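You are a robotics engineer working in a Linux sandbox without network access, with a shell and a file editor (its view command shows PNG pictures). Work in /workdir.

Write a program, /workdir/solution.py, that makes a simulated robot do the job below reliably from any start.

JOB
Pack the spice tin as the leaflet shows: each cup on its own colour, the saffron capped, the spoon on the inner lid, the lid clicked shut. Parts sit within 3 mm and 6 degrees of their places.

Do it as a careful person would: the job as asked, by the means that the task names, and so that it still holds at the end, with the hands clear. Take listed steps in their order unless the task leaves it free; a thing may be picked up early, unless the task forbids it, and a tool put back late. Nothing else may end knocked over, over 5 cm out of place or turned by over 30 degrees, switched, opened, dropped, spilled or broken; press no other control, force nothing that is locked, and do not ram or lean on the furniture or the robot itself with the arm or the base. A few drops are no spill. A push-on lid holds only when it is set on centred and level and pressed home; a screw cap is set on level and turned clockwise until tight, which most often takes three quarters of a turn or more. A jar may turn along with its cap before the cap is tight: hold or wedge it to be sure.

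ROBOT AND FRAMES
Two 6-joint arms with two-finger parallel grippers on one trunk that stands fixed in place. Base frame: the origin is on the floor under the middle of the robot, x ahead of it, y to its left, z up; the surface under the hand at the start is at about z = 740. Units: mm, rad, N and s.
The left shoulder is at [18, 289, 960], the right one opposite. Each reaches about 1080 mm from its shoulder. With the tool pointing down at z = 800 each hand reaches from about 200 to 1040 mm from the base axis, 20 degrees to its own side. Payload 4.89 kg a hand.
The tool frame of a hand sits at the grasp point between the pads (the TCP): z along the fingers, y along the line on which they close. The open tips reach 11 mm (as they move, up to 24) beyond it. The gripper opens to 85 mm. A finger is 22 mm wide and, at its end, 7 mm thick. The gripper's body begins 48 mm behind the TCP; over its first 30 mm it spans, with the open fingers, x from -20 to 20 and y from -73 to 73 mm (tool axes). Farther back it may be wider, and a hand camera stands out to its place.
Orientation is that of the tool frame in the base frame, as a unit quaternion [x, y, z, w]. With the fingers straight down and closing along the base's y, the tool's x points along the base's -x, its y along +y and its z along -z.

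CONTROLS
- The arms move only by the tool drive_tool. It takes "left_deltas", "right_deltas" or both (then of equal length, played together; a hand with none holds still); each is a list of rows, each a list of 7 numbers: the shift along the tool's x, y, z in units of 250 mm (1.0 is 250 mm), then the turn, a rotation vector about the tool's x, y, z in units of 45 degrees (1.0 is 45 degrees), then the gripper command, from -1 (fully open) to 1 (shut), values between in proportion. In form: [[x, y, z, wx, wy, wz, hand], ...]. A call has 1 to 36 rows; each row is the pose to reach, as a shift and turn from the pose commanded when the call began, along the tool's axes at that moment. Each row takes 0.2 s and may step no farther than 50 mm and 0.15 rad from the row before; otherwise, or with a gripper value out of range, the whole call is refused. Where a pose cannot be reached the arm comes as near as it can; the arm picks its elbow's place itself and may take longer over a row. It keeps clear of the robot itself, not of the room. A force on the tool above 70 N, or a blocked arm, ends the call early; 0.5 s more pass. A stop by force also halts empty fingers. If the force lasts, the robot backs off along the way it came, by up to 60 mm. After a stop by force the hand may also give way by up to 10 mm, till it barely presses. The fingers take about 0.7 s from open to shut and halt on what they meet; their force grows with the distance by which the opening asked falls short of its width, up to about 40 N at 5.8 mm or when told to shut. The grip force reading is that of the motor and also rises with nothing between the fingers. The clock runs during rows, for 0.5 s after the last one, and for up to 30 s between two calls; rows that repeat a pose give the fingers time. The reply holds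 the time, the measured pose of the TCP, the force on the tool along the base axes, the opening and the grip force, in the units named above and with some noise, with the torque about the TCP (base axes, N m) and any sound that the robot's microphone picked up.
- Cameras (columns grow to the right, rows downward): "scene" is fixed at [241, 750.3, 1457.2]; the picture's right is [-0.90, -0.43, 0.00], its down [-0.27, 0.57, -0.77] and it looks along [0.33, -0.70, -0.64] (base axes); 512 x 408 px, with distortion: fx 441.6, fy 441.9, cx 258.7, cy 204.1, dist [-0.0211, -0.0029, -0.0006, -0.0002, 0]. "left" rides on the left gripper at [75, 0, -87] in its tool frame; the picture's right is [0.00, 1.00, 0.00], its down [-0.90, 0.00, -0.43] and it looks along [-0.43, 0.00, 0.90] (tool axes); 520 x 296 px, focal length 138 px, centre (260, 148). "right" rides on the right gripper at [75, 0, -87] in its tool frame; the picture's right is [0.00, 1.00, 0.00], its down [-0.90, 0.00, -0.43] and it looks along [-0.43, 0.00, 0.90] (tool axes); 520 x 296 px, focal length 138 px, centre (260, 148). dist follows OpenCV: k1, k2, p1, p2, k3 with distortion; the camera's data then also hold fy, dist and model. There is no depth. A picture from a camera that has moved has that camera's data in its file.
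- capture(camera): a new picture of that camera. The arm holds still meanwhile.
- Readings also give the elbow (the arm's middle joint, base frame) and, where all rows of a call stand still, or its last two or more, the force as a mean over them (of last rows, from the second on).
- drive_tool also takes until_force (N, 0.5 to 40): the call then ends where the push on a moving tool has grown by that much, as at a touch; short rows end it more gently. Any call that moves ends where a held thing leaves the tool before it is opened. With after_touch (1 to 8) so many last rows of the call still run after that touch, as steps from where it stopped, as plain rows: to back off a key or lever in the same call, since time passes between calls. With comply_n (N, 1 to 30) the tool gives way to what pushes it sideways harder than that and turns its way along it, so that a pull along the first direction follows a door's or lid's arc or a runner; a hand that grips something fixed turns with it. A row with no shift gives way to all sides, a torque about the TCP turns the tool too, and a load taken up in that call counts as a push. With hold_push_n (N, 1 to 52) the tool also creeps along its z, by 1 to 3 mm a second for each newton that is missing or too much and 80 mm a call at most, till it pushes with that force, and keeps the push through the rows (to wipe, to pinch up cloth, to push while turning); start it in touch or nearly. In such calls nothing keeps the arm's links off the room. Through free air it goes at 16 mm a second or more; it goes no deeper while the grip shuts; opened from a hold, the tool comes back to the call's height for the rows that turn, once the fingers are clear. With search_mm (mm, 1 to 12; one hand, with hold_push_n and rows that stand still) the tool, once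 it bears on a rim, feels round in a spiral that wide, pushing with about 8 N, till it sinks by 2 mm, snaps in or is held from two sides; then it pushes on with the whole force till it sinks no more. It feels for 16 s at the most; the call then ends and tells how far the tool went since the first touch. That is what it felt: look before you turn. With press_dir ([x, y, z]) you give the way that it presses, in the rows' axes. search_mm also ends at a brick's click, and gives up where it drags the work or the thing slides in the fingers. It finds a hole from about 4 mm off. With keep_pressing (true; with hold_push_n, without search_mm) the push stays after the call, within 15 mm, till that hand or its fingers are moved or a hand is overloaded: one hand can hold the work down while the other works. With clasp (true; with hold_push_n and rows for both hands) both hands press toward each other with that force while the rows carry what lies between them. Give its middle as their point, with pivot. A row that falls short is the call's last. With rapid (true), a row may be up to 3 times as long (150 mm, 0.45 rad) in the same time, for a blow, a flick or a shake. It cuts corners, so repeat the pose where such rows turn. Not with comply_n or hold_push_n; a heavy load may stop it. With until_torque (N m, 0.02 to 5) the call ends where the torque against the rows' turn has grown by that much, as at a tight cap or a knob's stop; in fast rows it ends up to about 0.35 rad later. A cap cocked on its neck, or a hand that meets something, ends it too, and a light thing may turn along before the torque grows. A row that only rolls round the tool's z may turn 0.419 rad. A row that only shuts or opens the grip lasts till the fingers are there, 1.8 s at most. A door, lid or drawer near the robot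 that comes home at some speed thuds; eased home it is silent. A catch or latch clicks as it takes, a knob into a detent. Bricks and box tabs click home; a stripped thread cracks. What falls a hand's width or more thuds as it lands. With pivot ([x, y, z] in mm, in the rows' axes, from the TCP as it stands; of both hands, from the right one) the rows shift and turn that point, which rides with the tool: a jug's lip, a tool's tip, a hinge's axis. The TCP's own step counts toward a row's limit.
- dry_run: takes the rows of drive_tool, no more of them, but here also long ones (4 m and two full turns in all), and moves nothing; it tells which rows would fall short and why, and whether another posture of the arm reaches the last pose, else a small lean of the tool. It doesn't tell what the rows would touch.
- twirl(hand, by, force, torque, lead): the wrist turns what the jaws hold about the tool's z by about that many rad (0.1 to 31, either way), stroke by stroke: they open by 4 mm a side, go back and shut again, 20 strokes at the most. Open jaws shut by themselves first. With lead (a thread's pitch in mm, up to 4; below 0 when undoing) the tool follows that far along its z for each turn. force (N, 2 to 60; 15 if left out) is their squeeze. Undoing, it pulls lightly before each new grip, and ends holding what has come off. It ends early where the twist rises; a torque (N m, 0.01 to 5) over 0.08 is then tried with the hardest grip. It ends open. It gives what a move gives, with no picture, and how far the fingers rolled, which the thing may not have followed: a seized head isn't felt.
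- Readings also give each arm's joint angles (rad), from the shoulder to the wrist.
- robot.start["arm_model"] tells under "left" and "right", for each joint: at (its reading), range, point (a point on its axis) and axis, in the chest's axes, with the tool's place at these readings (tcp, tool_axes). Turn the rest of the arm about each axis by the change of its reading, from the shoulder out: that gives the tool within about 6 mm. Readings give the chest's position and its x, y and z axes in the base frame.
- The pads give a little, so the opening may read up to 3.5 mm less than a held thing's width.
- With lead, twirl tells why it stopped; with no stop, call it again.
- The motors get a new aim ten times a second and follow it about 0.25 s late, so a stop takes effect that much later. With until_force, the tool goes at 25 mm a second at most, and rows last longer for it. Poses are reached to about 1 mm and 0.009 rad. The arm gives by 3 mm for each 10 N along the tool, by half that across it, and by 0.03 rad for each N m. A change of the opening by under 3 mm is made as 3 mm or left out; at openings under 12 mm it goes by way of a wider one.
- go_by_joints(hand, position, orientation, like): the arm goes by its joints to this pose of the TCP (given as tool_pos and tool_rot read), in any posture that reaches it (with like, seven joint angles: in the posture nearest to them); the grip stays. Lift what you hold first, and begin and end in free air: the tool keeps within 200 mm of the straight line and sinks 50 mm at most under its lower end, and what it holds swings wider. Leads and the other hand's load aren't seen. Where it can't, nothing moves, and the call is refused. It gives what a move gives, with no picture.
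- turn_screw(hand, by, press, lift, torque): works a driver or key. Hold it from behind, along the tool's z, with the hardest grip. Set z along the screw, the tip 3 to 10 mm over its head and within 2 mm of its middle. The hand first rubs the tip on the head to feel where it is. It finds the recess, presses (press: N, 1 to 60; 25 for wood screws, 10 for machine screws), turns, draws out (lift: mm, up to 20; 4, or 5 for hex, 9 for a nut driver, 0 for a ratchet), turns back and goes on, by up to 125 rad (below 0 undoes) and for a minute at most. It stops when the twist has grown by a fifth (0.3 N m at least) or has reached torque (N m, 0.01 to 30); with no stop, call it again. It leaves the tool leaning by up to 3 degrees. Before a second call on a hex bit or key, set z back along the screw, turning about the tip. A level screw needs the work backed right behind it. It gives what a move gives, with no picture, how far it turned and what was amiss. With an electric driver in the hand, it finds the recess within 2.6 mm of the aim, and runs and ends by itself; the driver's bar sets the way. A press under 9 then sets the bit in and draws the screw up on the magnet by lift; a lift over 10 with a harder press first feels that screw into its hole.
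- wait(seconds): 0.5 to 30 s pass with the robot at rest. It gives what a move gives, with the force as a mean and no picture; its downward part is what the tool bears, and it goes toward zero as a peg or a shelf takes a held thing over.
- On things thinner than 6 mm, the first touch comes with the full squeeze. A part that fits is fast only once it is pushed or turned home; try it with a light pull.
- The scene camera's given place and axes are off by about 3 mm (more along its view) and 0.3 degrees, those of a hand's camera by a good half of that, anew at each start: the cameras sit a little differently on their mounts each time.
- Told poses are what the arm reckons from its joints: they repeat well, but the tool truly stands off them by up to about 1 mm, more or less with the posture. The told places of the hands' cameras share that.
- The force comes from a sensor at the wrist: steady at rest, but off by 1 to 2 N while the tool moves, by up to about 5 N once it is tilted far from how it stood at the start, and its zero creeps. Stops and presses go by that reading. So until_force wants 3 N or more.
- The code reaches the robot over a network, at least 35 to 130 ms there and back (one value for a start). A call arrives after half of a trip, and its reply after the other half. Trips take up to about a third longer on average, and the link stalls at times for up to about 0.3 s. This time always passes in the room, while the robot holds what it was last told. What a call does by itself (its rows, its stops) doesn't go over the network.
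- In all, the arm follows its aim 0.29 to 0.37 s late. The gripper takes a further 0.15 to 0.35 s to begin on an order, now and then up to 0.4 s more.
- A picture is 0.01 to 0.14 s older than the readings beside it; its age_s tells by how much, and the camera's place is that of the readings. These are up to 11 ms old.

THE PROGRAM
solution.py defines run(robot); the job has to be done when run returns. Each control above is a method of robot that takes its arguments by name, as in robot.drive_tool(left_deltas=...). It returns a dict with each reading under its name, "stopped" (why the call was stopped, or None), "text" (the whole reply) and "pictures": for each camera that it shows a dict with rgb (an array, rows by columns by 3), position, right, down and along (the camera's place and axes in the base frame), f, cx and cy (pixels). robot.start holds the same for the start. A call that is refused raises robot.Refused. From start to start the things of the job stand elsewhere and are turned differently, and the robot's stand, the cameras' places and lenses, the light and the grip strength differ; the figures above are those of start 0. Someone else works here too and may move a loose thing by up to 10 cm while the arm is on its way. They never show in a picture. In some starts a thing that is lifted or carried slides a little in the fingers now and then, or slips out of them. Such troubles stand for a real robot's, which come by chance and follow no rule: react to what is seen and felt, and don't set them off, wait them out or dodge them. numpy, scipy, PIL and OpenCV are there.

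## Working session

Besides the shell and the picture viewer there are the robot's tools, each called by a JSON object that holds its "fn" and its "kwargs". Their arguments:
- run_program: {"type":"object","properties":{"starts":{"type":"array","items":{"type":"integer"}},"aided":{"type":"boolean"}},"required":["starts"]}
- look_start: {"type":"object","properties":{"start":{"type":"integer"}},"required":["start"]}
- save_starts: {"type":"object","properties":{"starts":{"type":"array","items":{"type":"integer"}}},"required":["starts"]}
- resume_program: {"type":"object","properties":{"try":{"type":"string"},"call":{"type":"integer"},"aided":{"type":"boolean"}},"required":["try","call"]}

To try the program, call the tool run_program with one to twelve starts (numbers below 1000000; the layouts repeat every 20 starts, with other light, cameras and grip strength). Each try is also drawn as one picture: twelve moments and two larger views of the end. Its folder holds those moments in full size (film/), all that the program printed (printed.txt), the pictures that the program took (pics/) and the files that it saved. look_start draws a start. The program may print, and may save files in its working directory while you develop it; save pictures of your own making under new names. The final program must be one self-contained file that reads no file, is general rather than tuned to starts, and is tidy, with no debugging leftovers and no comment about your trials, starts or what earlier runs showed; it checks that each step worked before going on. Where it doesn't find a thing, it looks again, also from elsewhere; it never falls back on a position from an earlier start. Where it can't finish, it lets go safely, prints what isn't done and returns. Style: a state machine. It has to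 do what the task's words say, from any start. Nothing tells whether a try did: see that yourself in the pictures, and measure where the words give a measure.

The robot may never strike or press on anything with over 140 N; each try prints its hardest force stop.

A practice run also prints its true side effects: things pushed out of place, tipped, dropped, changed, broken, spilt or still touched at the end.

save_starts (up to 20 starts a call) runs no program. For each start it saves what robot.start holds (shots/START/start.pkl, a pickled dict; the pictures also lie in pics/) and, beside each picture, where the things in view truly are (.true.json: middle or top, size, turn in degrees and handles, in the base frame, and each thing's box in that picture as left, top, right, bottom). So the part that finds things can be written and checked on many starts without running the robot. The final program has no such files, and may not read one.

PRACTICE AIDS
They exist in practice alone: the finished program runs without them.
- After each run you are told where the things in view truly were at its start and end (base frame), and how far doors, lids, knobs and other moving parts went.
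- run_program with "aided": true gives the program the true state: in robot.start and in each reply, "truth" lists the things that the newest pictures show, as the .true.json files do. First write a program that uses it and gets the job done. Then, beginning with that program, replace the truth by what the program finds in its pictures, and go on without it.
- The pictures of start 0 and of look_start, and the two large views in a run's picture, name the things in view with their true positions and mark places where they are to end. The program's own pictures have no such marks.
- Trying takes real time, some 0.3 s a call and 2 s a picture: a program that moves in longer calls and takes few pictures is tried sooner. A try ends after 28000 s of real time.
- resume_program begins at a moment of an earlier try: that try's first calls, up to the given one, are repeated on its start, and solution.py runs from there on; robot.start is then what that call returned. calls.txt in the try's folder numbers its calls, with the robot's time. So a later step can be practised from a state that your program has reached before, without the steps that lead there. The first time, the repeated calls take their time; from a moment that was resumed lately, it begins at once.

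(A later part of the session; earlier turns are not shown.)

```bash
cd /workdir && cat src/p4_job.py
```

```text
# ------------------------------------------------------------------ the job

ORDER = ("saffron", "cap", "cinnamon", "cardamom", "pepper", "ginger", "turmeric", "sugar",
         "inner lid", "spoon", "lid")
BENEATH = {"cap": "saffron", "spoon": "inner lid"}
# For each shape: the height of its top edge when home, and how far above that it can first catch.
HOME = {
    CUP: (TIN_FLOOR + CUP.height, 16.0),
    CAP: (TIN_FLOOR + CUP.height + 2.5, 11.0),
    INNER_LID: (TIN_LEDGE + INNER_LID.height, 9.0),
    SPOON: (TIN_LEDGE + 3 + SPOON.height, 14.0),
    LID: (TIN_TOP + 20.0, 13.0),
}
TRIES = 10  # for each part


class State(Enum):
    FIND_TIN = auto()
    SURVEY = auto()
    CHOOSE = auto()
    LOCATE = auto()
    PICK = auto()
    LIFT = auto()
    CARRY = auto()
    SEAT = auto()
    VERIFY = auto()
    HAND_OVER = auto()
    SET_DOWN = auto()
    RECOVER = auto()
    FINISH = auto()
    END = auto()


class Packer:
    """The state machine; each state is the method of its name and returns the next state."""

    def __init__(self, robot):
        self.robot = robot
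        self.hands = [Hand(robot, "left"), Hand(robot, "right")]
        self.hand = self.hands[0]
        self.tin = self.board = None
        self.loose = {}         # where the parts lie that are not packed yet
        self.packed = {}        # the places of the others, from the middle of the tin's rim
        self.clicked = set()    # the lids that were heard to click
        self.upset = set()      # the parts that may lie any way up
        self.name = "tin"       # what is being worked on
        self.load = None
        self.failures = Counter()

    def run(self):
        state = State.FIND_TIN
        while state is not State.END:
            try:
                state = getattr(self, state.name.lower())()
            except (Trouble, self.robot.Refused) as trouble:
                print(f"{self.name}: {trouble}")
                self.failures[self.name] += 1
                state = State.END if state is State.FINISH else State.RECOVER
            # Before giving up, a few more tries go into setting down what is held.
            if state is not State.END and self.failures[self.name] > TRIES + 2 * self.holding():
                state = State.FINISH
        missing = [name for name in ORDER if name not in self.packed]
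        print("Not done: " + ", ".join(missing) if missing else "The tin is packed and shut.")

    # -------------------------------------------------------------- what is where

    @property
    def shape(self):
        return PARTS[self.name][0]

    def goal(self, name):
        """The pose of a part when it is home."""
        offset = self.tin.axes @ SEATS[name] if name in SEATS else np.zeros(3)
        offset = self.packed.get(BENEATH.get(name), offset)
        # Seen from the tin's label, the spoon's handle points to the right.
        return Pose(at_height(self.tin.at + offset, HOME[PARTS[name][0]][0]), UP, self.tin.yaw - 90)

    def others(self):
        """The shapes and poses of all known parts but the one being worked on."""
        poses = {**self.loose, **{name: Pose(self.tin.at + at, UP, self.goal(name).yaw)
                                  for name, at in self.packed.items()}}
        return [(PARTS[name][0], pose) for name, pose in poses.items() if name != self.name]

    def obstacles(self):
        return Obstacles(self.board, tin_bulk(self.tin) + [tube for part in self.others() for tube in bulk(*part)])

    def free_height(self):
        """The TCP height at which the hand, with what it holds, passes over everything."""
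        top = top_of(self.obstacles().tubes) if self.tin else TIN_TOP
        if self.load:
            return top + 14 + self.load.hang()
        if self.name in self.loose:
            top = max(top, top_of(bulk(self.shape, self.loose[self.name])))
        return top + 42

    def astray(self, pose=None):
        """Whether the part is believed not to stand on the board or the table."""
        pose = pose or self.loose[self.name]
        return apart(pose.at, self.tin.at) < TIN_RADIUS + self.shape.radius - 12 or off_stance(self.shape, pose) > 3

    def seen_home(self, name, views):
        """The part's pose if these views from above show it in its place, else None."""
        shape, goal = PARTS[name][0], self.goal(name)
        pose = fit_part(views, RING if shape is INNER_LID else shape, goal, on_wood=shape is LID)
        sits = (pose.score > 0.15 and apart(pose.at, goal.at) < 4 and pose.tilt < (15 if shape is SPOON else 8)
                and abs(pose.at[2] - goal.at[2]) < 0.4 * HOME[shape][1])
        if shape is SPOON:
            sits = sits and abs(wrap(pose.yaw - goal.yaw)) < 4 and pose.score > 0.45
        return pose if sits and (shape not in (CAP, LID) or name in self.clicked) else None

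    def tick_off(self, pose):
        self.packed[self.name] = pose.at - self.tin.at
        del self.loose[self.name]
        return State.CHOOSE

    def holding(self):
        return self.load is not None and abs(self.hand.gap - self.load.grip.width) <= 3

    def check_grip(self):
        if not self.holding():
            raise Trouble("it has slipped from the fingers")

    # -------------------------------------------------------------- moves that several states make

    def use(self, hand):
        """Makes this the working hand and takes the other one out of its way."""
        for other in self.hands:
            if other is not hand:
                self.park(other)
        self.hand = hand

    def park(self, hand):
        place = np.array([400.0, 480.0 * hand.side, 980.0])
        if np.linalg.norm(hand.aim - place) > 10:
            hand.opening = WIDE
            hand.travel(place, 0.0, self.free_height() + 60)

    def measure_tin(self):
        """Measures the tin anew from straight above it, also if it has been moved; gives the views."""
        moved = False
        for _ in range(4):
            over = self.free_height()
            views = self.hand.look_around(at_height(self.tin.at, over), over)
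            for view in views if self.load else ():
                self.load.hide_in(view)
            start = Pose(search_rims(views, self.tin.at, 120, 1)[0], UP, self.tin.yaw)
            moved = moved or apart(start.at, self.tin.at) > 5
            tin = fit_tin(views, start, self.packed if moved and "inner lid" not in self.packed else None)
            centred = apart(tin.at, self.tin.at) < 15
            if tin.score > 0.35:
                self.tin = tin
                if centred:
                    return views
        raise Trouble("the tin is not to be seen where it was")

    def grasp(self, hand, way, pose, **options):
        """Goes the last way to a part by touch and shuts on it; gives what is then held."""
        if hand.feel(way.at, 4.0, 5.0):
            raise Trouble("the fingers met something on their way to it")
        hand.go(way.at, within=0.6)
        hand.set_opening(0.0, **options)
        if abs(hand.gap - way.grip.width) > 3:
            raise Trouble("the fingers did not shut on it")
        # The pads centre the part between them.
        at = (pose.at - hand.at) @ hand.axes
        at[1] -= (middle_of(self.shape, pose) - hand.at) @ hand.axes[:, 1]
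        return Load(self.shape, way.grip, at, tool_axes(way.yaw, way.lean).T @ pose.axes, hand.look())

    def let_go(self, pose):
        hand = self.hand
        hand.set_opening(self.load.grip.release)
        self.load, self.loose[self.name] = None, pose
        hand.withdraw(self.free_height())
        hand.set_opening(WIDE)

    # -------------------------------------------------------------- states

    def find_tin(self):
        """Looks for the tin, then lets each hand measure it and with it its own camera's mount."""
        left, right = self.hands
        for hand, x, y in ((left, 560, 10), (left, 480, 200), (right, 480, -200), (right, 640, -60),
                           (left, 620, 330), (right, 620, -330), (left, 400, 40)):
            self.use(hand)
            hand.travel(np.array([x, y, 980.0]), 0.0, 980)
            self.tin = find_empty_tin(hand.look(), hand.at + (60, 0, 0))
            if self.tin and self.calibrate(hand) and self.calibrate(right if hand is left else left):
                return State.SURVEY
        self.tin = None
        self.failures[self.name] += TRIES // 2
        raise Trouble("it is not to be seen")

    def calibrate(self, hand):
        self.use(hand)
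        hand.mount = np.zeros(6)
        over = self.free_height()
        for _ in range(3):
            hand.travel(at_height(self.tin.at - (40, 0, 0), over + 50), 0.0, over)
            views = [hand.look()]
            self.tin = find_empty_tin(views[0], self.tin.at) or self.tin
            views += hand.look_around(at_height(self.tin.at, over), over, (-120, 0, 120))
            tin, mount = calibrate(views, self.tin)
            if tin.score > 0.35 and min(seat_misfit(view, tin) for view in views) < 4:
                self.tin, hand.mount = tin, mount
                return True
        return False

    def survey(self):
        """Looks over the whole board for the parts that are not packed yet, each time from other places."""
        failures = self.failures[self.name]
        middle = self.tin.at + 40 * toward(100 * failures) * (failures > 0)
        views = []
        for hand in sorted(self.hands, key=lambda hand: hand is not self.hand):
            self.use(hand)
            for x, y in ((55, 125), (-85, 125), (-85, 370), (55, 370)):
                hand.travel(hand.within_reach(at_height(middle + (x, y * hand.side, 0), 920)), 0.0, 920)
                views.append(hand.look())
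        self.board = self.board or find_board(views, self.tin)
        wanted = [name for name in ORDER if name not in self.packed]
        self.loose = find_parts(views, wanted, self.board.at[:2] - (20, 0), BOARD_HALF + (70, 130),
                                [(self.tin.at, TIN_RADIUS)])
        return State.CHOOSE

    def choose(self):
        """Takes the leaflet's next part, and the hand that best reaches both it and its place."""
        self.name = next((name for name in ORDER if name not in self.packed), None)
        if self.name is None:
            return State.FINISH
        if self.name not in self.loose or not any(hand.reaches(self.loose[self.name].at) for hand in self.hands):
            # What does not stand on the board may lie in the tin or on its side; each try begins elsewhere.
            aside = (0, 270, -270)[self.failures[self.name] % 3]
            self.loose[self.name] = Pose(self.tin.at + (0, aside, self.shape.height + 14), UP)
        place, goal = self.loose[self.name].at, self.goal(self.name).at

        def strain(hand):
            stretch = max(apart(place, hand.base), apart(goal, hand.base)) - 25 * (hand is self.hand)
            return not hand.reaches(place), not hand.reaches(goal), stretch

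        self.use(min(self.hands, key=strain))
        # A held lid hides the tin, so it is measured beforehand.
        if (self.shape.crown or self.failures[self.name]) and not self.astray():
            views = self.measure_tin()
            if self.name == "lid" and not self.seen_home("spoon", views):
                self.loose["spoon"] = self.goal("spoon")
                del self.packed["spoon"]
                raise Trouble("the spoon is no longer in its place")
        return State.LOCATE

    def locate(self):
        """Measures the part from above, where it is believed to lie or else round about."""
        shape, start = self.shape, self.loose[self.name]
        around = [Pose(start.at + 140 * toward(a), start.axis) for a in range(0, 360, 60)]
        for guess in [start] + [pose for pose in around if board_margin(self.board, pose.at) > -20]:
            for _ in range(4):
                self.loose[self.name] = guess
                views = self.look_at(guess)
                pose = self.spot(views, guess)
                if pose is None:
                    break
                self.loose[self.name] = pose
                if not self.hand.reaches(pose.at):
                    raise Trouble("this hand does not reach it")
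                if np.linalg.norm(middle_of(shape, pose) - middle_of(shape, guess)) < 15:
                    return self.identify(views, pose)
                guess = pose
        del self.loose[self.name]
        raise Trouble("it is not where it was seen")

    def look_at(self, pose):
        hand, over = self.hand, self.free_height()
        at = at_height(middle_of(self.shape, pose), max(BOARD + 85, top_of(bulk(self.shape, pose)) + 45))
        if self.name in self.upset and not self.shape.crown:
            return hand.look_from_four_sides(at, over, heading_of(pose.axis))
        return hand.look_around(at, over)

    def spot(self, views, guess):
        """The part's pose near a guess, or None; the loose parts round it are measured anew too."""
        shape = self.shape
        near = [name for name, pose in self.loose.items() if apart(pose.at, guess.at) < 110]
        taken = [(pose.at, PARTS[name][0].radius) for name, pose in self.loose.items() if name not in near]
        found = find_parts(views, near, guess.at, (130, 130), taken + [(self.tin.at, TIN_RADIUS)])
        pose = found.pop(self.name, None)
        self.loose.update(found)
        if pose and self.name not in self.upset:
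            pose = fit_part(views, shape, pose)
            if pose.score > 0.28:
                return pose
        self.upset.add(self.name)
        if shape.crown:
            pose = find_fallen_lid(views, self.name, guess.at)
        else:
            pose = find_fallen(views, self.name, guess.at, self.tin, self.others())
        if pose and pose.tilt < 30:
            pose = fit_part(views, shape, pose, on_wood=not self.astray(pose))
        return pose

    def identify(self, views, pose):
        """Decides on a part that has been measured closely: it is home, it is another cup, or it is to be picked."""
        if self.astray():
            home = self.seen_home(self.name, views) if apart(pose.at, self.goal(self.name).at) < 6 else None
            if home:
                return self.tick_off(home)
        elif self.shape is CUP:
            code = part_colour(views, CUP, pose)
            spice = min((name for name in self.loose if name in SEATS), key=lambda n: colour_misfit(code, n))
            if spice != self.name:
                self.loose[self.name], self.loose[spice] = self.loose[spice], pose
                raise Trouble(f"that cup holds the {spice}")
        if pose.tilt < min(self.shape.lean / 3, 7):
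            pose.axis = UP
        return State.PICK

    def pick(self):
        hand, shape, pose = self.hand, self.shape, self.loose[self.name]
        way = plan_grip(hand, shape, pose, self.obstacles())
        hand.opening = way.opening
        hand.go(backed_off(way.at, way.yaw, way.lean, hand.aim[2]), way.yaw, way.lean, within=1.0)
        if pose.tilt < MOST_LEAN and not still_there(hand.look(), shape, pose, on_wood=not self.astray()):
            raise Trouble("it has been moved")
        self.upset.add(self.name)
        self.load = self.grasp(hand, way, pose)
        self.clicked.discard(self.name)
        return State.LIFT

    def lift(self):
        """Raises the part; near the board's edge it is first levelled and brought in just off the board."""
        hand, shape, pose, load = self.hand, self.shape, self.loose[self.name], self.load
        if self.astray() or load.grip.hold is not Hold.FROM_TOP:
            hand.go(hand.aim - 12 * hand.axes[:, 2], step=6.0)
        elif not shape.crown and (pose.tilt > 0 or board_margin(self.board, pose.at) < 55):
            low = at_height(middle_of(shape, pose), BOARD + shape.height + 12)
            hand.go(*load.tool_pose(low, hand.yaw), step=10.0)
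            hand.go(hand.aim + self.way_inward(), step=20.0)
        hand.rise(self.free_height() + shape.radius * np.linalg.norm(hand.lean), step=20.0)
        self.check_grip()
        if np.linalg.norm(hand.lean) > 0.03:
            hand.go(lean=np.zeros(3))
        if load.grip.hold is Hold.ACROSS and load.swing > TOO_FAR_OVER:
            return State.HAND_OVER
        tin_unknown = shape.crown and self.astray()
        if tin_unknown or load.grip is not GRIPS[shape][0] or not hand.reaches(self.goal(self.name).at):
            return State.SET_DOWN
        return State.CARRY

    def way_inward(self):
        """The level shift of the held part, through free room, that takes it best away from the edges."""
        hand, obstacles = self.hand, self.obstacles()
        pose = self.load.pose(hand.at, hand.axes)
        options = [(min(board_margin(self.board, pose.at), 55), np.zeros(3))]
        for heading in range(0, 360, 15):
            for length in range(10, 101, 10):
                shift = length * toward(heading)
                there = Pose(pose.at + shift, pose.axis, pose.yaw)
                room = min(obstacles.room_for(self.shape, there),
                           obstacles.room_for_gripper(hand.at + shift, hand.axes, (hand.gap,)))
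                if room < 8:
                    break
                margin = min(board_margin(self.board, there.at), 55)
                options.append((margin - 0.1 * length - 0.5 * max(20 - room, 0), shift))
        return max(options, key=lambda option: option[0])[1]

    def carry(self):
        """Brings the part over its place and checks there how it is held and where the tin is."""
        hand, goal = self.hand, self.goal(self.name)
        at, yaw, _ = self.load.tool_pose(goal.at, self.placing_yaw(goal))
        hand.travel(at_height(at, self.free_height()), yaw, self.free_height(), step=30.0)
        self.check_grip()
        view = hand.look()
        self.load.follow(view)
        if not self.shape.crown:
            self.load.hide_in(view)
            tin = fit_tin([view], self.tin)
            if tin.score > 0.3 and apart(tin.at, self.tin.at) < 3:
                self.tin = tin
            else:
                self.measure_tin()
                goal = self.goal(self.name)
                hand.go(yaw=self.placing_yaw(goal))
        return State.SEAT

    def placing_yaw(self, goal):
        hand, obstacles = self.hand, self.obstacles()
        if self.shape is SPOON:
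            yaw = wrap(goal.yaw - heading_of(tool_axes(0) @ self.load.axes[:, 0]))
            if not hand.can_turn(goal.at, yaw):
                raise Trouble("the wrist cannot turn its handle the right way")
            return yaw
        at, gaps = goal.at + UP * self.load.at[2], (self.load.grip.release,)
        return max(range(-90, 91, 5), key=lambda yaw: (
            min(obstacles.room_for_gripper(at, tool_axes(yaw), gaps), 8) - 0.002 * abs(yaw)))

    def seat(self):
        """Lowers the part by touch, feeling round for its place if it lands on an edge, and lets go."""
        hand, shape, goal = self.hand, self.shape, self.goal(self.name)
        home, yaw, lean = self.load.tool_pose(goal.at, hand.yaw)
        catch = HOME[shape][1]
        hand.go(at_height(home, hand.aim[2]), yaw, lean)
        if hand.feel(home + UP * (catch + 4), 5.0, 4.0):
            self.check_grip()
            raise Trouble("it met something above its place")
        shifts = [np.zeros(3)] + [r * toward(a) for r in (1.5, 3.0) for a in range(0, 360, 60)]
        for shift in shifts:
            hand.go(home + shift + UP * (catch + 4), within=0.5)
            hand.feel(home + shift - UP * 5, 1.0 if shape is LID else 2.0, 3.5)
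            self.check_grip()
            if hand.at[2] - home[2] < catch / 2:
                break
            hand.go(at_height(hand.aim, home[2] + catch + 4))
        else:
            raise Trouble("it does not go into its place")
        if shape in (CAP, LID):
            self.press_home()
        self.let_go(goal)
        return State.VERIFY

    def press_home(self):
        for force in (14, 22, 32, 45):
            self.hand.press(force)
            if self.hand.clicked:
                self.clicked.add(self.name)
                return
        raise Trouble("it does not click shut")

    def verify(self):
        """Checks by sight that the part is in its place."""
        views = self.hand.look_around(self.hand.aim, self.hand.aim[2])
        if self.shape is not LID:
            tin = fit_tin(views, self.tin)
            if tin.score > 0.3:
                self.tin = tin
        pose = self.seen_home(self.name, views)
        if pose is None:
            raise Trouble("it does not sit in its place")
        return self.tick_off(pose)

    def hand_over(self):
        """Rights a part that is held on its side or upside down: the other hand takes it from its top."""
        giver, load, grip = self.hand, self.load, GRIPS[self.shape][0]
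        taker = next(hand for hand in self.hands if hand is not giver)
        # Both hands lean by as much, in a plane that runs aslant, since that keeps their wrists bent.
        heading, half = -50.0 * giver.side, np.radians(load.swing / 2)
        meeting = np.array([560.0, 0.0, TIN_TOP + 200 * np.sin(half)])
        yaw = wrap(heading + 180 * (load.axes[0, 2] > 0.3))
        giver.travel(meeting, yaw, self.free_height(), step=30.0)
        giver.go(lean=toward(heading - 90) * half)
        self.check_grip()
        pose = load.pose(giver.at, giver.axes)
        yaw, lean = min((yaw_and_lean(pose.axes @ about_z(spin)) for spin in grip.spins),
                        key=lambda way: 900 * abs(tool_axes(*way)[:, 1] @ giver.axes[:, 1]) + abs(way[0]))
        way = Approach(grip, pose.at + pose.axes @ (grip.along, 0, grip.heights[0]), yaw, lean, grip.openings[0])
        try:
            taker.opening = way.opening
            taker.go(way.at + 110 * pose.axis, yaw, lean)
            taker.go(way.at + 40 * pose.axis, within=1.0)
            self.hand, self.load = taker, self.grasp(taker, way, pose, comply_n=8)
        finally:
            free, opening = (giver, load.grip.openings[0]) if self.hand is taker else (taker, way.opening)
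            free.set_opening(opening)
            free.go(free.aim - 110 * free.axes[:, 2], step=20.0)
            self.park(free)
        self.check_grip()
        return State.SET_DOWN

    def set_down(self):
        """Stands the held part on a free spot of the board, where both hands reach it if there is one."""
        hand, shape, load, obstacles = self.hand, self.shape, self.load, self.obstacles()
        hand.rise(self.free_height(), step=20.0)
        self.failures[self.name] += 1

        def merit(spot):
            room = obstacles.room_for(CUP if shape is SPOON else shape, Pose(spot, UP))
            shared = all(apart(spot, other.base) < REACH - 40 for other in self.hands)
            return (hand.reaches(spot), min(room, 8), min(board_margin(self.board, spot), 45), shared,
                    min(room, 50) - 0.02 * apart(spot, hand.aim))

        def room_at(way):
            axes = tool_axes(way.yaw, way.lean)
            room = min(obstacles.room_for(shape, load.pose(way.at, axes)),
                       obstacles.room_for_gripper(way.at, axes, (way.opening,)), 8)
            return room - 0.002 * abs(way.yaw - hand.yaw)

        spots = sorted((self.board.at + self.board.axes @ (x, y, 0)
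                        for x in range(-150, 121, 10) for y in range(-400, 401, 10)), key=merit, reverse=True)
        ways = [load.way_down(spot, yaw) for spot in spots[:30] for yaw in range(-120, 121, 30)]
        way = first_feasible(hand, sorted(ways, key=room_at, reverse=True))
        if way is None:
            raise Trouble("the arm cannot set it down")
        hand.travel(at_height(way.at, self.free_height()), way.yaw, self.free_height(), step=30.0)
        hand.go(lean=way.lean)
        hand.feel(way.at - UP * 15, 3.0, 4.0)
        self.check_grip()
        held = load.pose(hand.at, hand.axes)
        self.let_go(Pose(at_height(middle_of(shape, held), BOARD + shape.height), UP, held.yaw))
        return State.CHOOSE

    def recover(self):
        """Frees the hand, and chooses how to go on."""
        hand = self.hand
        hand.set_opening(hand.opening)
        if self.holding():
            return State.SET_DOWN
        if self.load:
            # It has fallen, from where it was held.
            held = self.load.pose(hand.at, hand.axes)
            self.loose[self.name], self.load = Pose(at_height(held.at, min(held.at[2], TIN_TOP + 54)), UP), None
        hand.set_opening(max(hand.opening, min(hand.gap + 8, WIDE)))
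        if hand.aim[2] < self.free_height():
            hand.withdraw(self.free_height())
        hand.set_opening(WIDE)
        if self.tin is None:
            return State.FIND_TIN
        return State.CHOOSE if self.name in self.loose else State.SURVEY

    def finish(self):
        """Lets go of what is still held, once it stands on something, and takes the hands away."""
        if self.holding():
            self.hand.feel(at_height(self.hand.aim, TABLE), 3.0, 4.0)
            self.let_go(self.load.pose(self.hand.at, self.hand.axes))
        elif self.hand.aim[2] < self.free_height():
            self.hand.set_opening(min(self.hand.gap + 8, WIDE))
            self.hand.withdraw(self.free_height())
        for hand in self.hands:
            self.park(hand)
        return State.END


def run(robot):
    Packer(robot).run()
```

```bash
cd /workdir && ls tmp runs && cat tmp/debug.py tmp/topple.py tmp/show.py tmp/data.py tmp/fallset.py tmp/t_drum.py dbg.sh
```

```text
runs:
002_start4
003_start4
004_start4
005_start20
005_start31
006_start1
006_start14
006_start16
006_start17
006_start18
006_start19
006_start22
006_start25
006_start3
006_start32
006_start8
006_start9
007_start4
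008_start1
008_start7
009_start1
009_start7
010_start1
010_start7
011_start0
011_start11
011_start14
011_start16
011_start19
011_start2
012_start11
012_start16
012_start19
012_start2
012_start4
013_start11
013_start16
013_start19
013_start4
014_start11
014_start18
014_start5
014_start6
015_start43
015_start45
015_start46
015_start47
015_start48
015_start49
015_start50
015_start51
015_start52
015_start53
015_start55
015_start58
016_start53
017_start60
017_start61
017_start62
017_start69
017_start72
017_start77
018_start61
018_start72

tmp:
a.png
b.png
base.py
cal.py
col.py
collect.py
data.py
debug.py
dims.py
drop.py
drum.py
drum2.py
fall.pkl
fallset.py
hand0.py
hol.py
lidonly.py
m_left.png
m_right.png
m_scene.png
o1.txt
o2.txt
probe.py
reach.py
s1.py
s2.py
s3.py
show.py
sp.py
src_012
src_015
t_col.py
t_drum.py
t_fall.py
t_ft.py
t_load.py
t_seat.py
t_seat2.py
t_sp.py
t_survey.py
t_tin.py
t_ver.py
topple.py
up.py
v1.py
vis.py


# ================================================================== DEBUG (not part of the final program)
import pickle as _pk, time as _tm
np.set_printoptions(precision=1, suppress=True, linewidth=200)
_T = {}; _LOG = []; _P = [None]
_NAME = {'cap': 'small cup lid', 'spoon': 'spice spoon', 'inner lid': 'flat inner lid', 'lid': 'spice tin lid', 'tin': 'spice tin'}
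def _true(name):
    t = _T.get(_NAME.get(name, name + ' cup'))
    if t is None: return None
    c = np.array(t['centre'], float)
    if name == 'spoon': c = c - 20 * toward(t['yaw'])
    return c, t['tilt'], t['yaw'], t['foot_top_z']
def _ts(name):
    t = _true(name)
    return '' if t is None else 'TRUE %s tilt %s yaw %s z %s' % t
def _look(self):
    r = self.robot.capture(camera=self.name)
    for t in r.get('truth') or []: _T[t['name']] = t
    p = _P[0]
    _LOG.append(dict(state=_ST[0], name=p.name, hand=self.name, pic=r['pictures'][self.name], gap=self.gap, mount=self.mount, truth=dict(_T),
                     tin=None if p.tin is None else (p.tin.at, p.tin.yaw), load=None if p.load is None else (p.load.at, p.load.axes),
                     loose={n: (q.at, q.axis, q.yaw) for n, q in p.loose.items()}, packed=dict(p.packed), upset=p.name in p.upset, at=self.at, axes=self.axes))
    return View(r['pictures'][self.name], self.gap, self.mount)
Hand.look = _look
_read = Hand.read
_N = [0]; _ST = ['']
def _read2(self, reply):
    _read(self, reply); _N[0] += 1; self.heard = [r for r in reply['text'].splitlines() if r.startswith('heard')]
    self.f = np.array(reply[self.name + '_ft_force']); self.tq = np.array(reply[self.name + '_wrist_torque']); self.t = reply['t']
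    if self.stopped or self.heard: print('    ! call %d' % (_N[0] + len(_LOG) - 2), self.at, 'F', self.f, 'Tq', (self.tq * 1000).round(), 'gap', self.gap, 't', self.t, (self.stopped or '')[:70].replace('the force on the tool changed by as much as was asked', 'touch'), self.heard)
Hand.read = _read2
_press = Hand.press
def _press2(self, *a, **k):
    r = _press(self, *a, **k); print('    press', a, self.at, 'F', self.f, 'Tq', (self.tq * 1000).round()); return r
Hand.press = _press2
def _fmt(p): return '%s tilt %.1f yaw %.1f sc %.2f' % (p.at, p.tilt, p.yaw, p.score)
_fo = Load.follow
def _fo2(self, view):
    a, b = self.at.copy(), self.axes.copy(); _fo(self, view); p = _P[0]
    if np.abs(a - self.at).max() > 0: print('    slide', self.at - a, np.degrees(Rotation.from_matrix(self.axes @ b.T).as_rotvec()), 'expect', self.pose(p.hand.at, p.hand.axes).at, _ts(p.name))
Load.follow = _fo2
_pg = plan_grip
def plan_grip(*a):
    w = _pg(*a); print('    grip %s w %.0f at %s yaw %.0f lean %s open %.0f' % (w.grip.hold.name, w.grip.width, w.at - a[2].at, w.yaw, np.degrees(w.lean), w.opening)); return w
_fl = find_fallen_lid
def find_fallen_lid(*a):
    p = _fl(*a); print('    fallen lid pic', len(_LOG) - 3, p and _fmt(p), _ts(a[1])); return p
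_cg = Hand.could_go
def _cg2(self, *a):
    r = _cg(self, *a); print('    could_go', a[0], round(a[1]), np.degrees(a[2]), r); return r
Hand.could_go = _cg2
_ff = find_fallen
def find_fallen(*a):
    p = _ff(*a); print('    fallen pic', len(_LOG) - len(a[0]), p and (middle_of(PARTS[a[1]][0], p), 'tilt %.0f sc %.2f' % (p.tilt, p.score)), _ts(a[1])); return p
_ft = fit_tin
def fit_tin(views, tin, *a):
    r = _ft(views, tin, *a)
    if r.score < 0.5 or apart(r.at, tin.at) > 1.5: print('    tin(%d)' % len(views), _fmt(r), 'd', (r.at - tin.at)[:2], _ts('tin')[:32])
    return r
_fp = fit_part
def fit_part(views, shape, pose, **k):
    r = _fp(views, shape, pose, **k)
    if _ST[0] in ('pick', 'verify'): print('    fit', _fmt(r), 'd', r.at - pose.at, _ts(_P[0].name))
    return r
_gr = Packer.grasp
def _gr2(self, hand, way, pose, **o):
    try: return _gr(self, hand, way, pose, **o)
    finally:
        if o: print('    taker', hand.at - way.at, 'yaw %.0f' % hand.yaw, np.degrees(hand.lean), 'F', hand.f, 'gap', hand.gap)
Packer.grasp = _gr2
def _wrap(n):
    f = getattr(Packer, n)
    def g(self):
        _P[0] = self; _ST[0] = n; t0 = _tm.process_time()
        if n == 'locate': print('== %s (%s) call %d t=%.0f pic %d' % (self.name, self.hand.name, _N[0] + len(_LOG) - 2, max(h.t for h in self.hands), len(_LOG)))
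        if n == 'lift': print('    lift call %d t=%.1f' % (_N[0] + len(_LOG) - 2, self.hand.t))
        if n in ('set_down', 'hand_over'): print('    %s call %d swing %.0f' % (n, _N[0] + len(_LOG) - 2, self.load.swing))
        r = f(self)
        if n == 'find_tin': print('tin', _fmt(self.tin), _ts('tin'), [h.mount[:3] for h in self.hands])
        if n == 'survey': print('survey', {k: '%s %.2f' % (v.at, v.score) for k, v in self.loose.items()})
        if n == 'locate' and r is State.PICK: print('    located', _fmt(self.loose[self.name]), _ts(self.name))
        return r
    setattr(Packer, n, g)
for _n in ('find_tin', 'survey', 'choose', 'locate', 'pick', 'lift', 'hand_over', 'set_down', 'carry', 'seat', 'verify', 'recover', 'finish'): _wrap(_n)
def run(robot):
    import sys, io
    out = sys.stdout; f = open('debug.txt', 'w')
    class Tee:
        def write(s, x):
            f.write(x); f.flush()
            s.buf = getattr(s, 'buf', '') + x
            while '\n' in s.buf:
                l, s.buf = s.buf.split('\n', 1)
                if not l.startswith(('    ', '==', 'tin ', 'survey')): out.write(l + '\n')
        def flush(s): out.flush()
    sys.stdout = Tee()
    try:
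        Packer(robot).run()
    finally:
        sys.stdout = out; f.close()
        _pk.dump(_LOG, open('log.pkl', 'wb'))

# ---- practice fixture: lets small parts go once over the tin's rim, then the real recovery runs
_rng = [None]; _dropped = set()
_carry = Packer.carry
_WHICH = globals().get('_WHICH', ('saffron', 'cap', 'cinnamon', 'pepper', 'sugar', 'spoon'))
def _carry2(self):
    if self.name in _dropped or self.name not in _WHICH: return _carry(self)
    _dropped.add(self.name)
    if _rng[0] is None: _rng[0] = np.random.default_rng(int(abs(self.hands[0].mount[0]) * 1e6))
    rng, hand, sh = _rng[0], self.hand, self.shape
    if sh is CUP: r = rng.uniform(70, 97) if rng.random() < 0.55 else rng.uniform(103, 114)
    elif sh is CAP: r = rng.uniform(60, 120)
    else: r = rng.uniform(98, 118)
    a = heading_of(self.loose[self.name].at - self.tin.at) + rng.uniform(-30, 30)
    at = at_height(self.tin.at + r * toward(a), self.free_height())
    hand.travel(hand.within_reach(at), hand.yaw * 0.8, self.free_height(), step=30.0)
    hand.set_opening(WIDE); hand.set_opening(0.0)
    print('    DROP r %.0f' % r, hand.at)
    raise Trouble('let go for practice')
Packer.carry = _carry2
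import sys,pickle,cv2,numpy as np
def crop(l,c=(260,165),w=200,h=160,z=4):
    im=l['pic']['rgb'][max(0,c[1]-h//2):c[1]+h//2,c[0]-w//2:c[0]+w//2]
    im=cv2.resize(im,None,fx=z,fy=z,interpolation=cv2.INTER_CUBIC)[...,::-1].copy()
    cv2.putText(im,l['state']+' '+str(l['name']),(5,20),0,0.6,(255,0,0),2); return im
def sheet(ims,cols,out='tmp/a.png'):
    while len(ims)%cols: ims.append(ims[0]*0)
    cv2.imwrite(out,np.vstack([np.hstack(ims[i:i+cols]) for i in range(0,len(ims),cols)]))
def L(run): return pickle.load(open(f'/workdir/runs/{run}/log.pkl','rb'))
import pickle,glob,sys,os
def lib(*parts):
    ns={}
    for p in parts: exec(compile(open(f'/workdir/src/{p}.py').read(),p,'exec'),ns)
    return ns
def logs():
    for f in sorted(glob.glob('/workdir/runs/00[56]_*/log.pkl')):
        yield f.split('/')[-2].split('start')[1],pickle.load(open(f,'rb'))
import numpy as np
def true_top(t,board):
    """true reference point and axis"""
    c=np.array(t['centre'],float); n=t['name']; ax=np.array([0,0,1.])
    if t['tilt']:
        d=c-board; ex=abs(d[0])-185; ey=abs(d[1])-410
        u=np.array([np.sign(d[0]),0,0]) if ex>ey else np.array([0,np.sign(d[1]),0])
        a=np.radians(t['tilt']); ax=ax*np.cos(a)+u*np.sin(a)
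    if 'spoon' in n: return c-20*np.array([np.cos(np.radians(t['yaw'])),np.sin(np.radians(t['yaw'])),0])+ax*9.7,ax
    h={'spice tin lid':3.2,'flat inner lid':-4.8,'small cup lid':6,'spice tin':29}.get(n,20)
    return c+ax*h,ax
NAME={'small cup lid':'cap','spice spoon':'spoon','flat inner lid':'inner lid','spice tin lid':'lid'}
for n in 'saffron cinnamon cardamom pepper ginger turmeric sugar'.split(): NAME[n+' cup']=n
def mounts(ns,L):
    M={}
    for h in ('left','right'):
        ls=[l for l in L if l['tag']=='spice tin' and l['hand']==h]
        c=np.array(ls[0]['truth']['spice tin']['centre'])
        M[h]=ns['calibrate']([ns['View'](l['pic'],85) for l in ls],ns['Pose'](c,ns['UP']))[1]
    return M
"""builds tmp/fall.pkl: cases of fallen small parts with three views each"""
import sys,glob,pickle,re; sys.path.insert(0,'tmp')
import numpy as np
N={'cap': 'small cup lid', 'spoon': 'spice spoon', 'inner lid': 'flat inner lid', 'lid': 'spice tin lid'}
cases=[]
for f in sorted(glob.glob('runs/01[4-9]_start*/log.pkl')+glob.glob('runs/02*_start*/log.pkl')):
    L=pickle.load(open(f,'rb')); run=f.split('/')[1]
    i=0; seen=set()
    while i<len(L)-2:
        l=L[i]
        if l['state'] in('far','near','locate') and all(L[i+k]['state']==l['state'] and L[i+k]['name']==l['name'] and np.linalg.norm(L[i+k]['at']-l['at'])<3 for k in (1,2)):
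            n=l['name']; t=L[i+2]['truth'].get(N.get(n,n+' cup'))
            if t is not None:
                c=np.array(t['centre']); tin=l['tin'][0]
                odd=t['tilt']>36 or np.hypot(*(c-tin)[:2])<110 or l['state']!='locate'
                key=(n,tuple(np.round(c/5)),tuple(np.round(l['at']/20)))
                if odd and key not in seen and np.hypot(*(c-l['at'])[:2])<125:
                    seen.add(key); cases.append(dict(run=run,i=i,name=n,t=t,logs=[{k:v for k,v in x.items() if k!='truth'} for x in L[i:i+3]],truth=L[i+2]['truth']))
            i+=3
        else: i+=1
pickle.dump(cases,open('tmp/fall.pkl','wb'))
from collections import Counter
print(len(cases),Counter((c['name'] if c['name'] in N else 'cup',c['logs'][0]['state']) for c in cases))
for k,c in enumerate(cases):
    if c['logs'][0]['state']=='locate' and 'lid' not in c['name']: print(k,c['run'],c['i'],c['name'],c['t']['centre'],c['t']['tilt'],round(np.hypot(*(np.array(c['t']['centre'])-c['logs'][0]['at'])[:2])))
import sys,pickle,time; sys.path.insert(0,'tmp')
import drum
from data import lib
globals().update(lib('p0_head','p1_core','p2_things','p2z_fallen'))
np.set_printoptions(precision=1,suppress=True,linewidth=200)
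def views_of(c): return [View(l['pic'],l['gap'],l['mount']) for l in c['logs']]
TN={'cap':'small cup lid','spoon':'spice spoon'}
def true_axis(V,sh,t):
    c=np.array(t['centre'],float)
    a=np.array([turn(toward(x)*np.radians(t['tilt']))@UP for x in range(0,360,3)])
    s=drum_support([v.blurred(0.7) for v in V],sh,np.tile(c,(len(a),1)),a,8); return c,a[s.argmax()],s.max()
def known(c,V):
    l=c['logs'][0]; tin=Pose(l['tin'][0],UP,l['tin'][1]); tr=c['truth']
    if l['state']!='locate': tin.at=at_height(tr['spice tin']['centre'],TIN_TOP)
    out=[(PARTS[n][0],Pose(tin.at+at,UP)) for n,at in l['packed'].items()]
    for n,(at,ax,yaw) in l['loose'].items():
        if n==c['name']: continue
        sh=PARTS[n][0]; t=tr.get(TN.get(n,n+' cup'))
        if t is not None and sh is not SPOON and (t['tilt']>36 or apart(at,t['centre'])>15):
            m,a,s=true_axis(V,sh,t); out.append((sh,Pose(m+a*sh.height/2,a)))
        else: out.append((sh,Pose(at,ax,yaw)))
    return tin,out
if __name__=='__main__':
    C=pickle.load(open('tmp/fall.pkl','rb'))
    sel=eval(sys.argv[1])
    for k in sel:
        c=C[k]; sh=PARTS[c['name']][0]
        if sh in (LID,INNER_LID): continue
        V=views_of(c); t0=time.time(); tin,others=known(c,V)
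        p=find_fallen(V,sh,c['logs'][0]['at'],tin,others); m=middle_of(sh,p); t=c['t']; tc=np.array(t['centre'])
        if sh is SPOON: m=m+20*p.axes[:,0]
        ok=np.linalg.norm(m-tc)<7
        code=colour_code(max(V,key=lambda v:unit(v.at-p.at)@p.axis),placed(circle(10,0,12),p.at,p.axes)[:,0])
        print(k,c['run'][4:],c['name'],c['logs'][0]['state'],'off %.0f r %.0f'%(apart(tc,c['logs'][0]['at']),apart(tc,tin.at)),'OK ' if ok else 'BAD','%.2f'%p.score,m-tc,'tilt %.0f/%d'%(p.tilt,t['tilt']),
              'hol %.2f %.2f'%(hollowness(V,sh,p.at,p.axis),hollowness(V,sh,p.at-p.axis*sh.height,-p.axis)),'yaw %.0f/%.0f'%(wrap(p.yaw),t['yaw']) if sh is SPOON else '','%.0fs'%(time.time()-t0),flush=True)
#!/bin/bash
for r in "$@"; do echo $r; grep -v "^survey\|^    fit\|^    press\|^    lift" $r/debug.txt | sed 's/stopped in row.*as m[a-z]* *//; s/Tq \[[^]]*\]//; s/array(//; s/ z \[[^]]*\]//' | cut -c1-170; done
```

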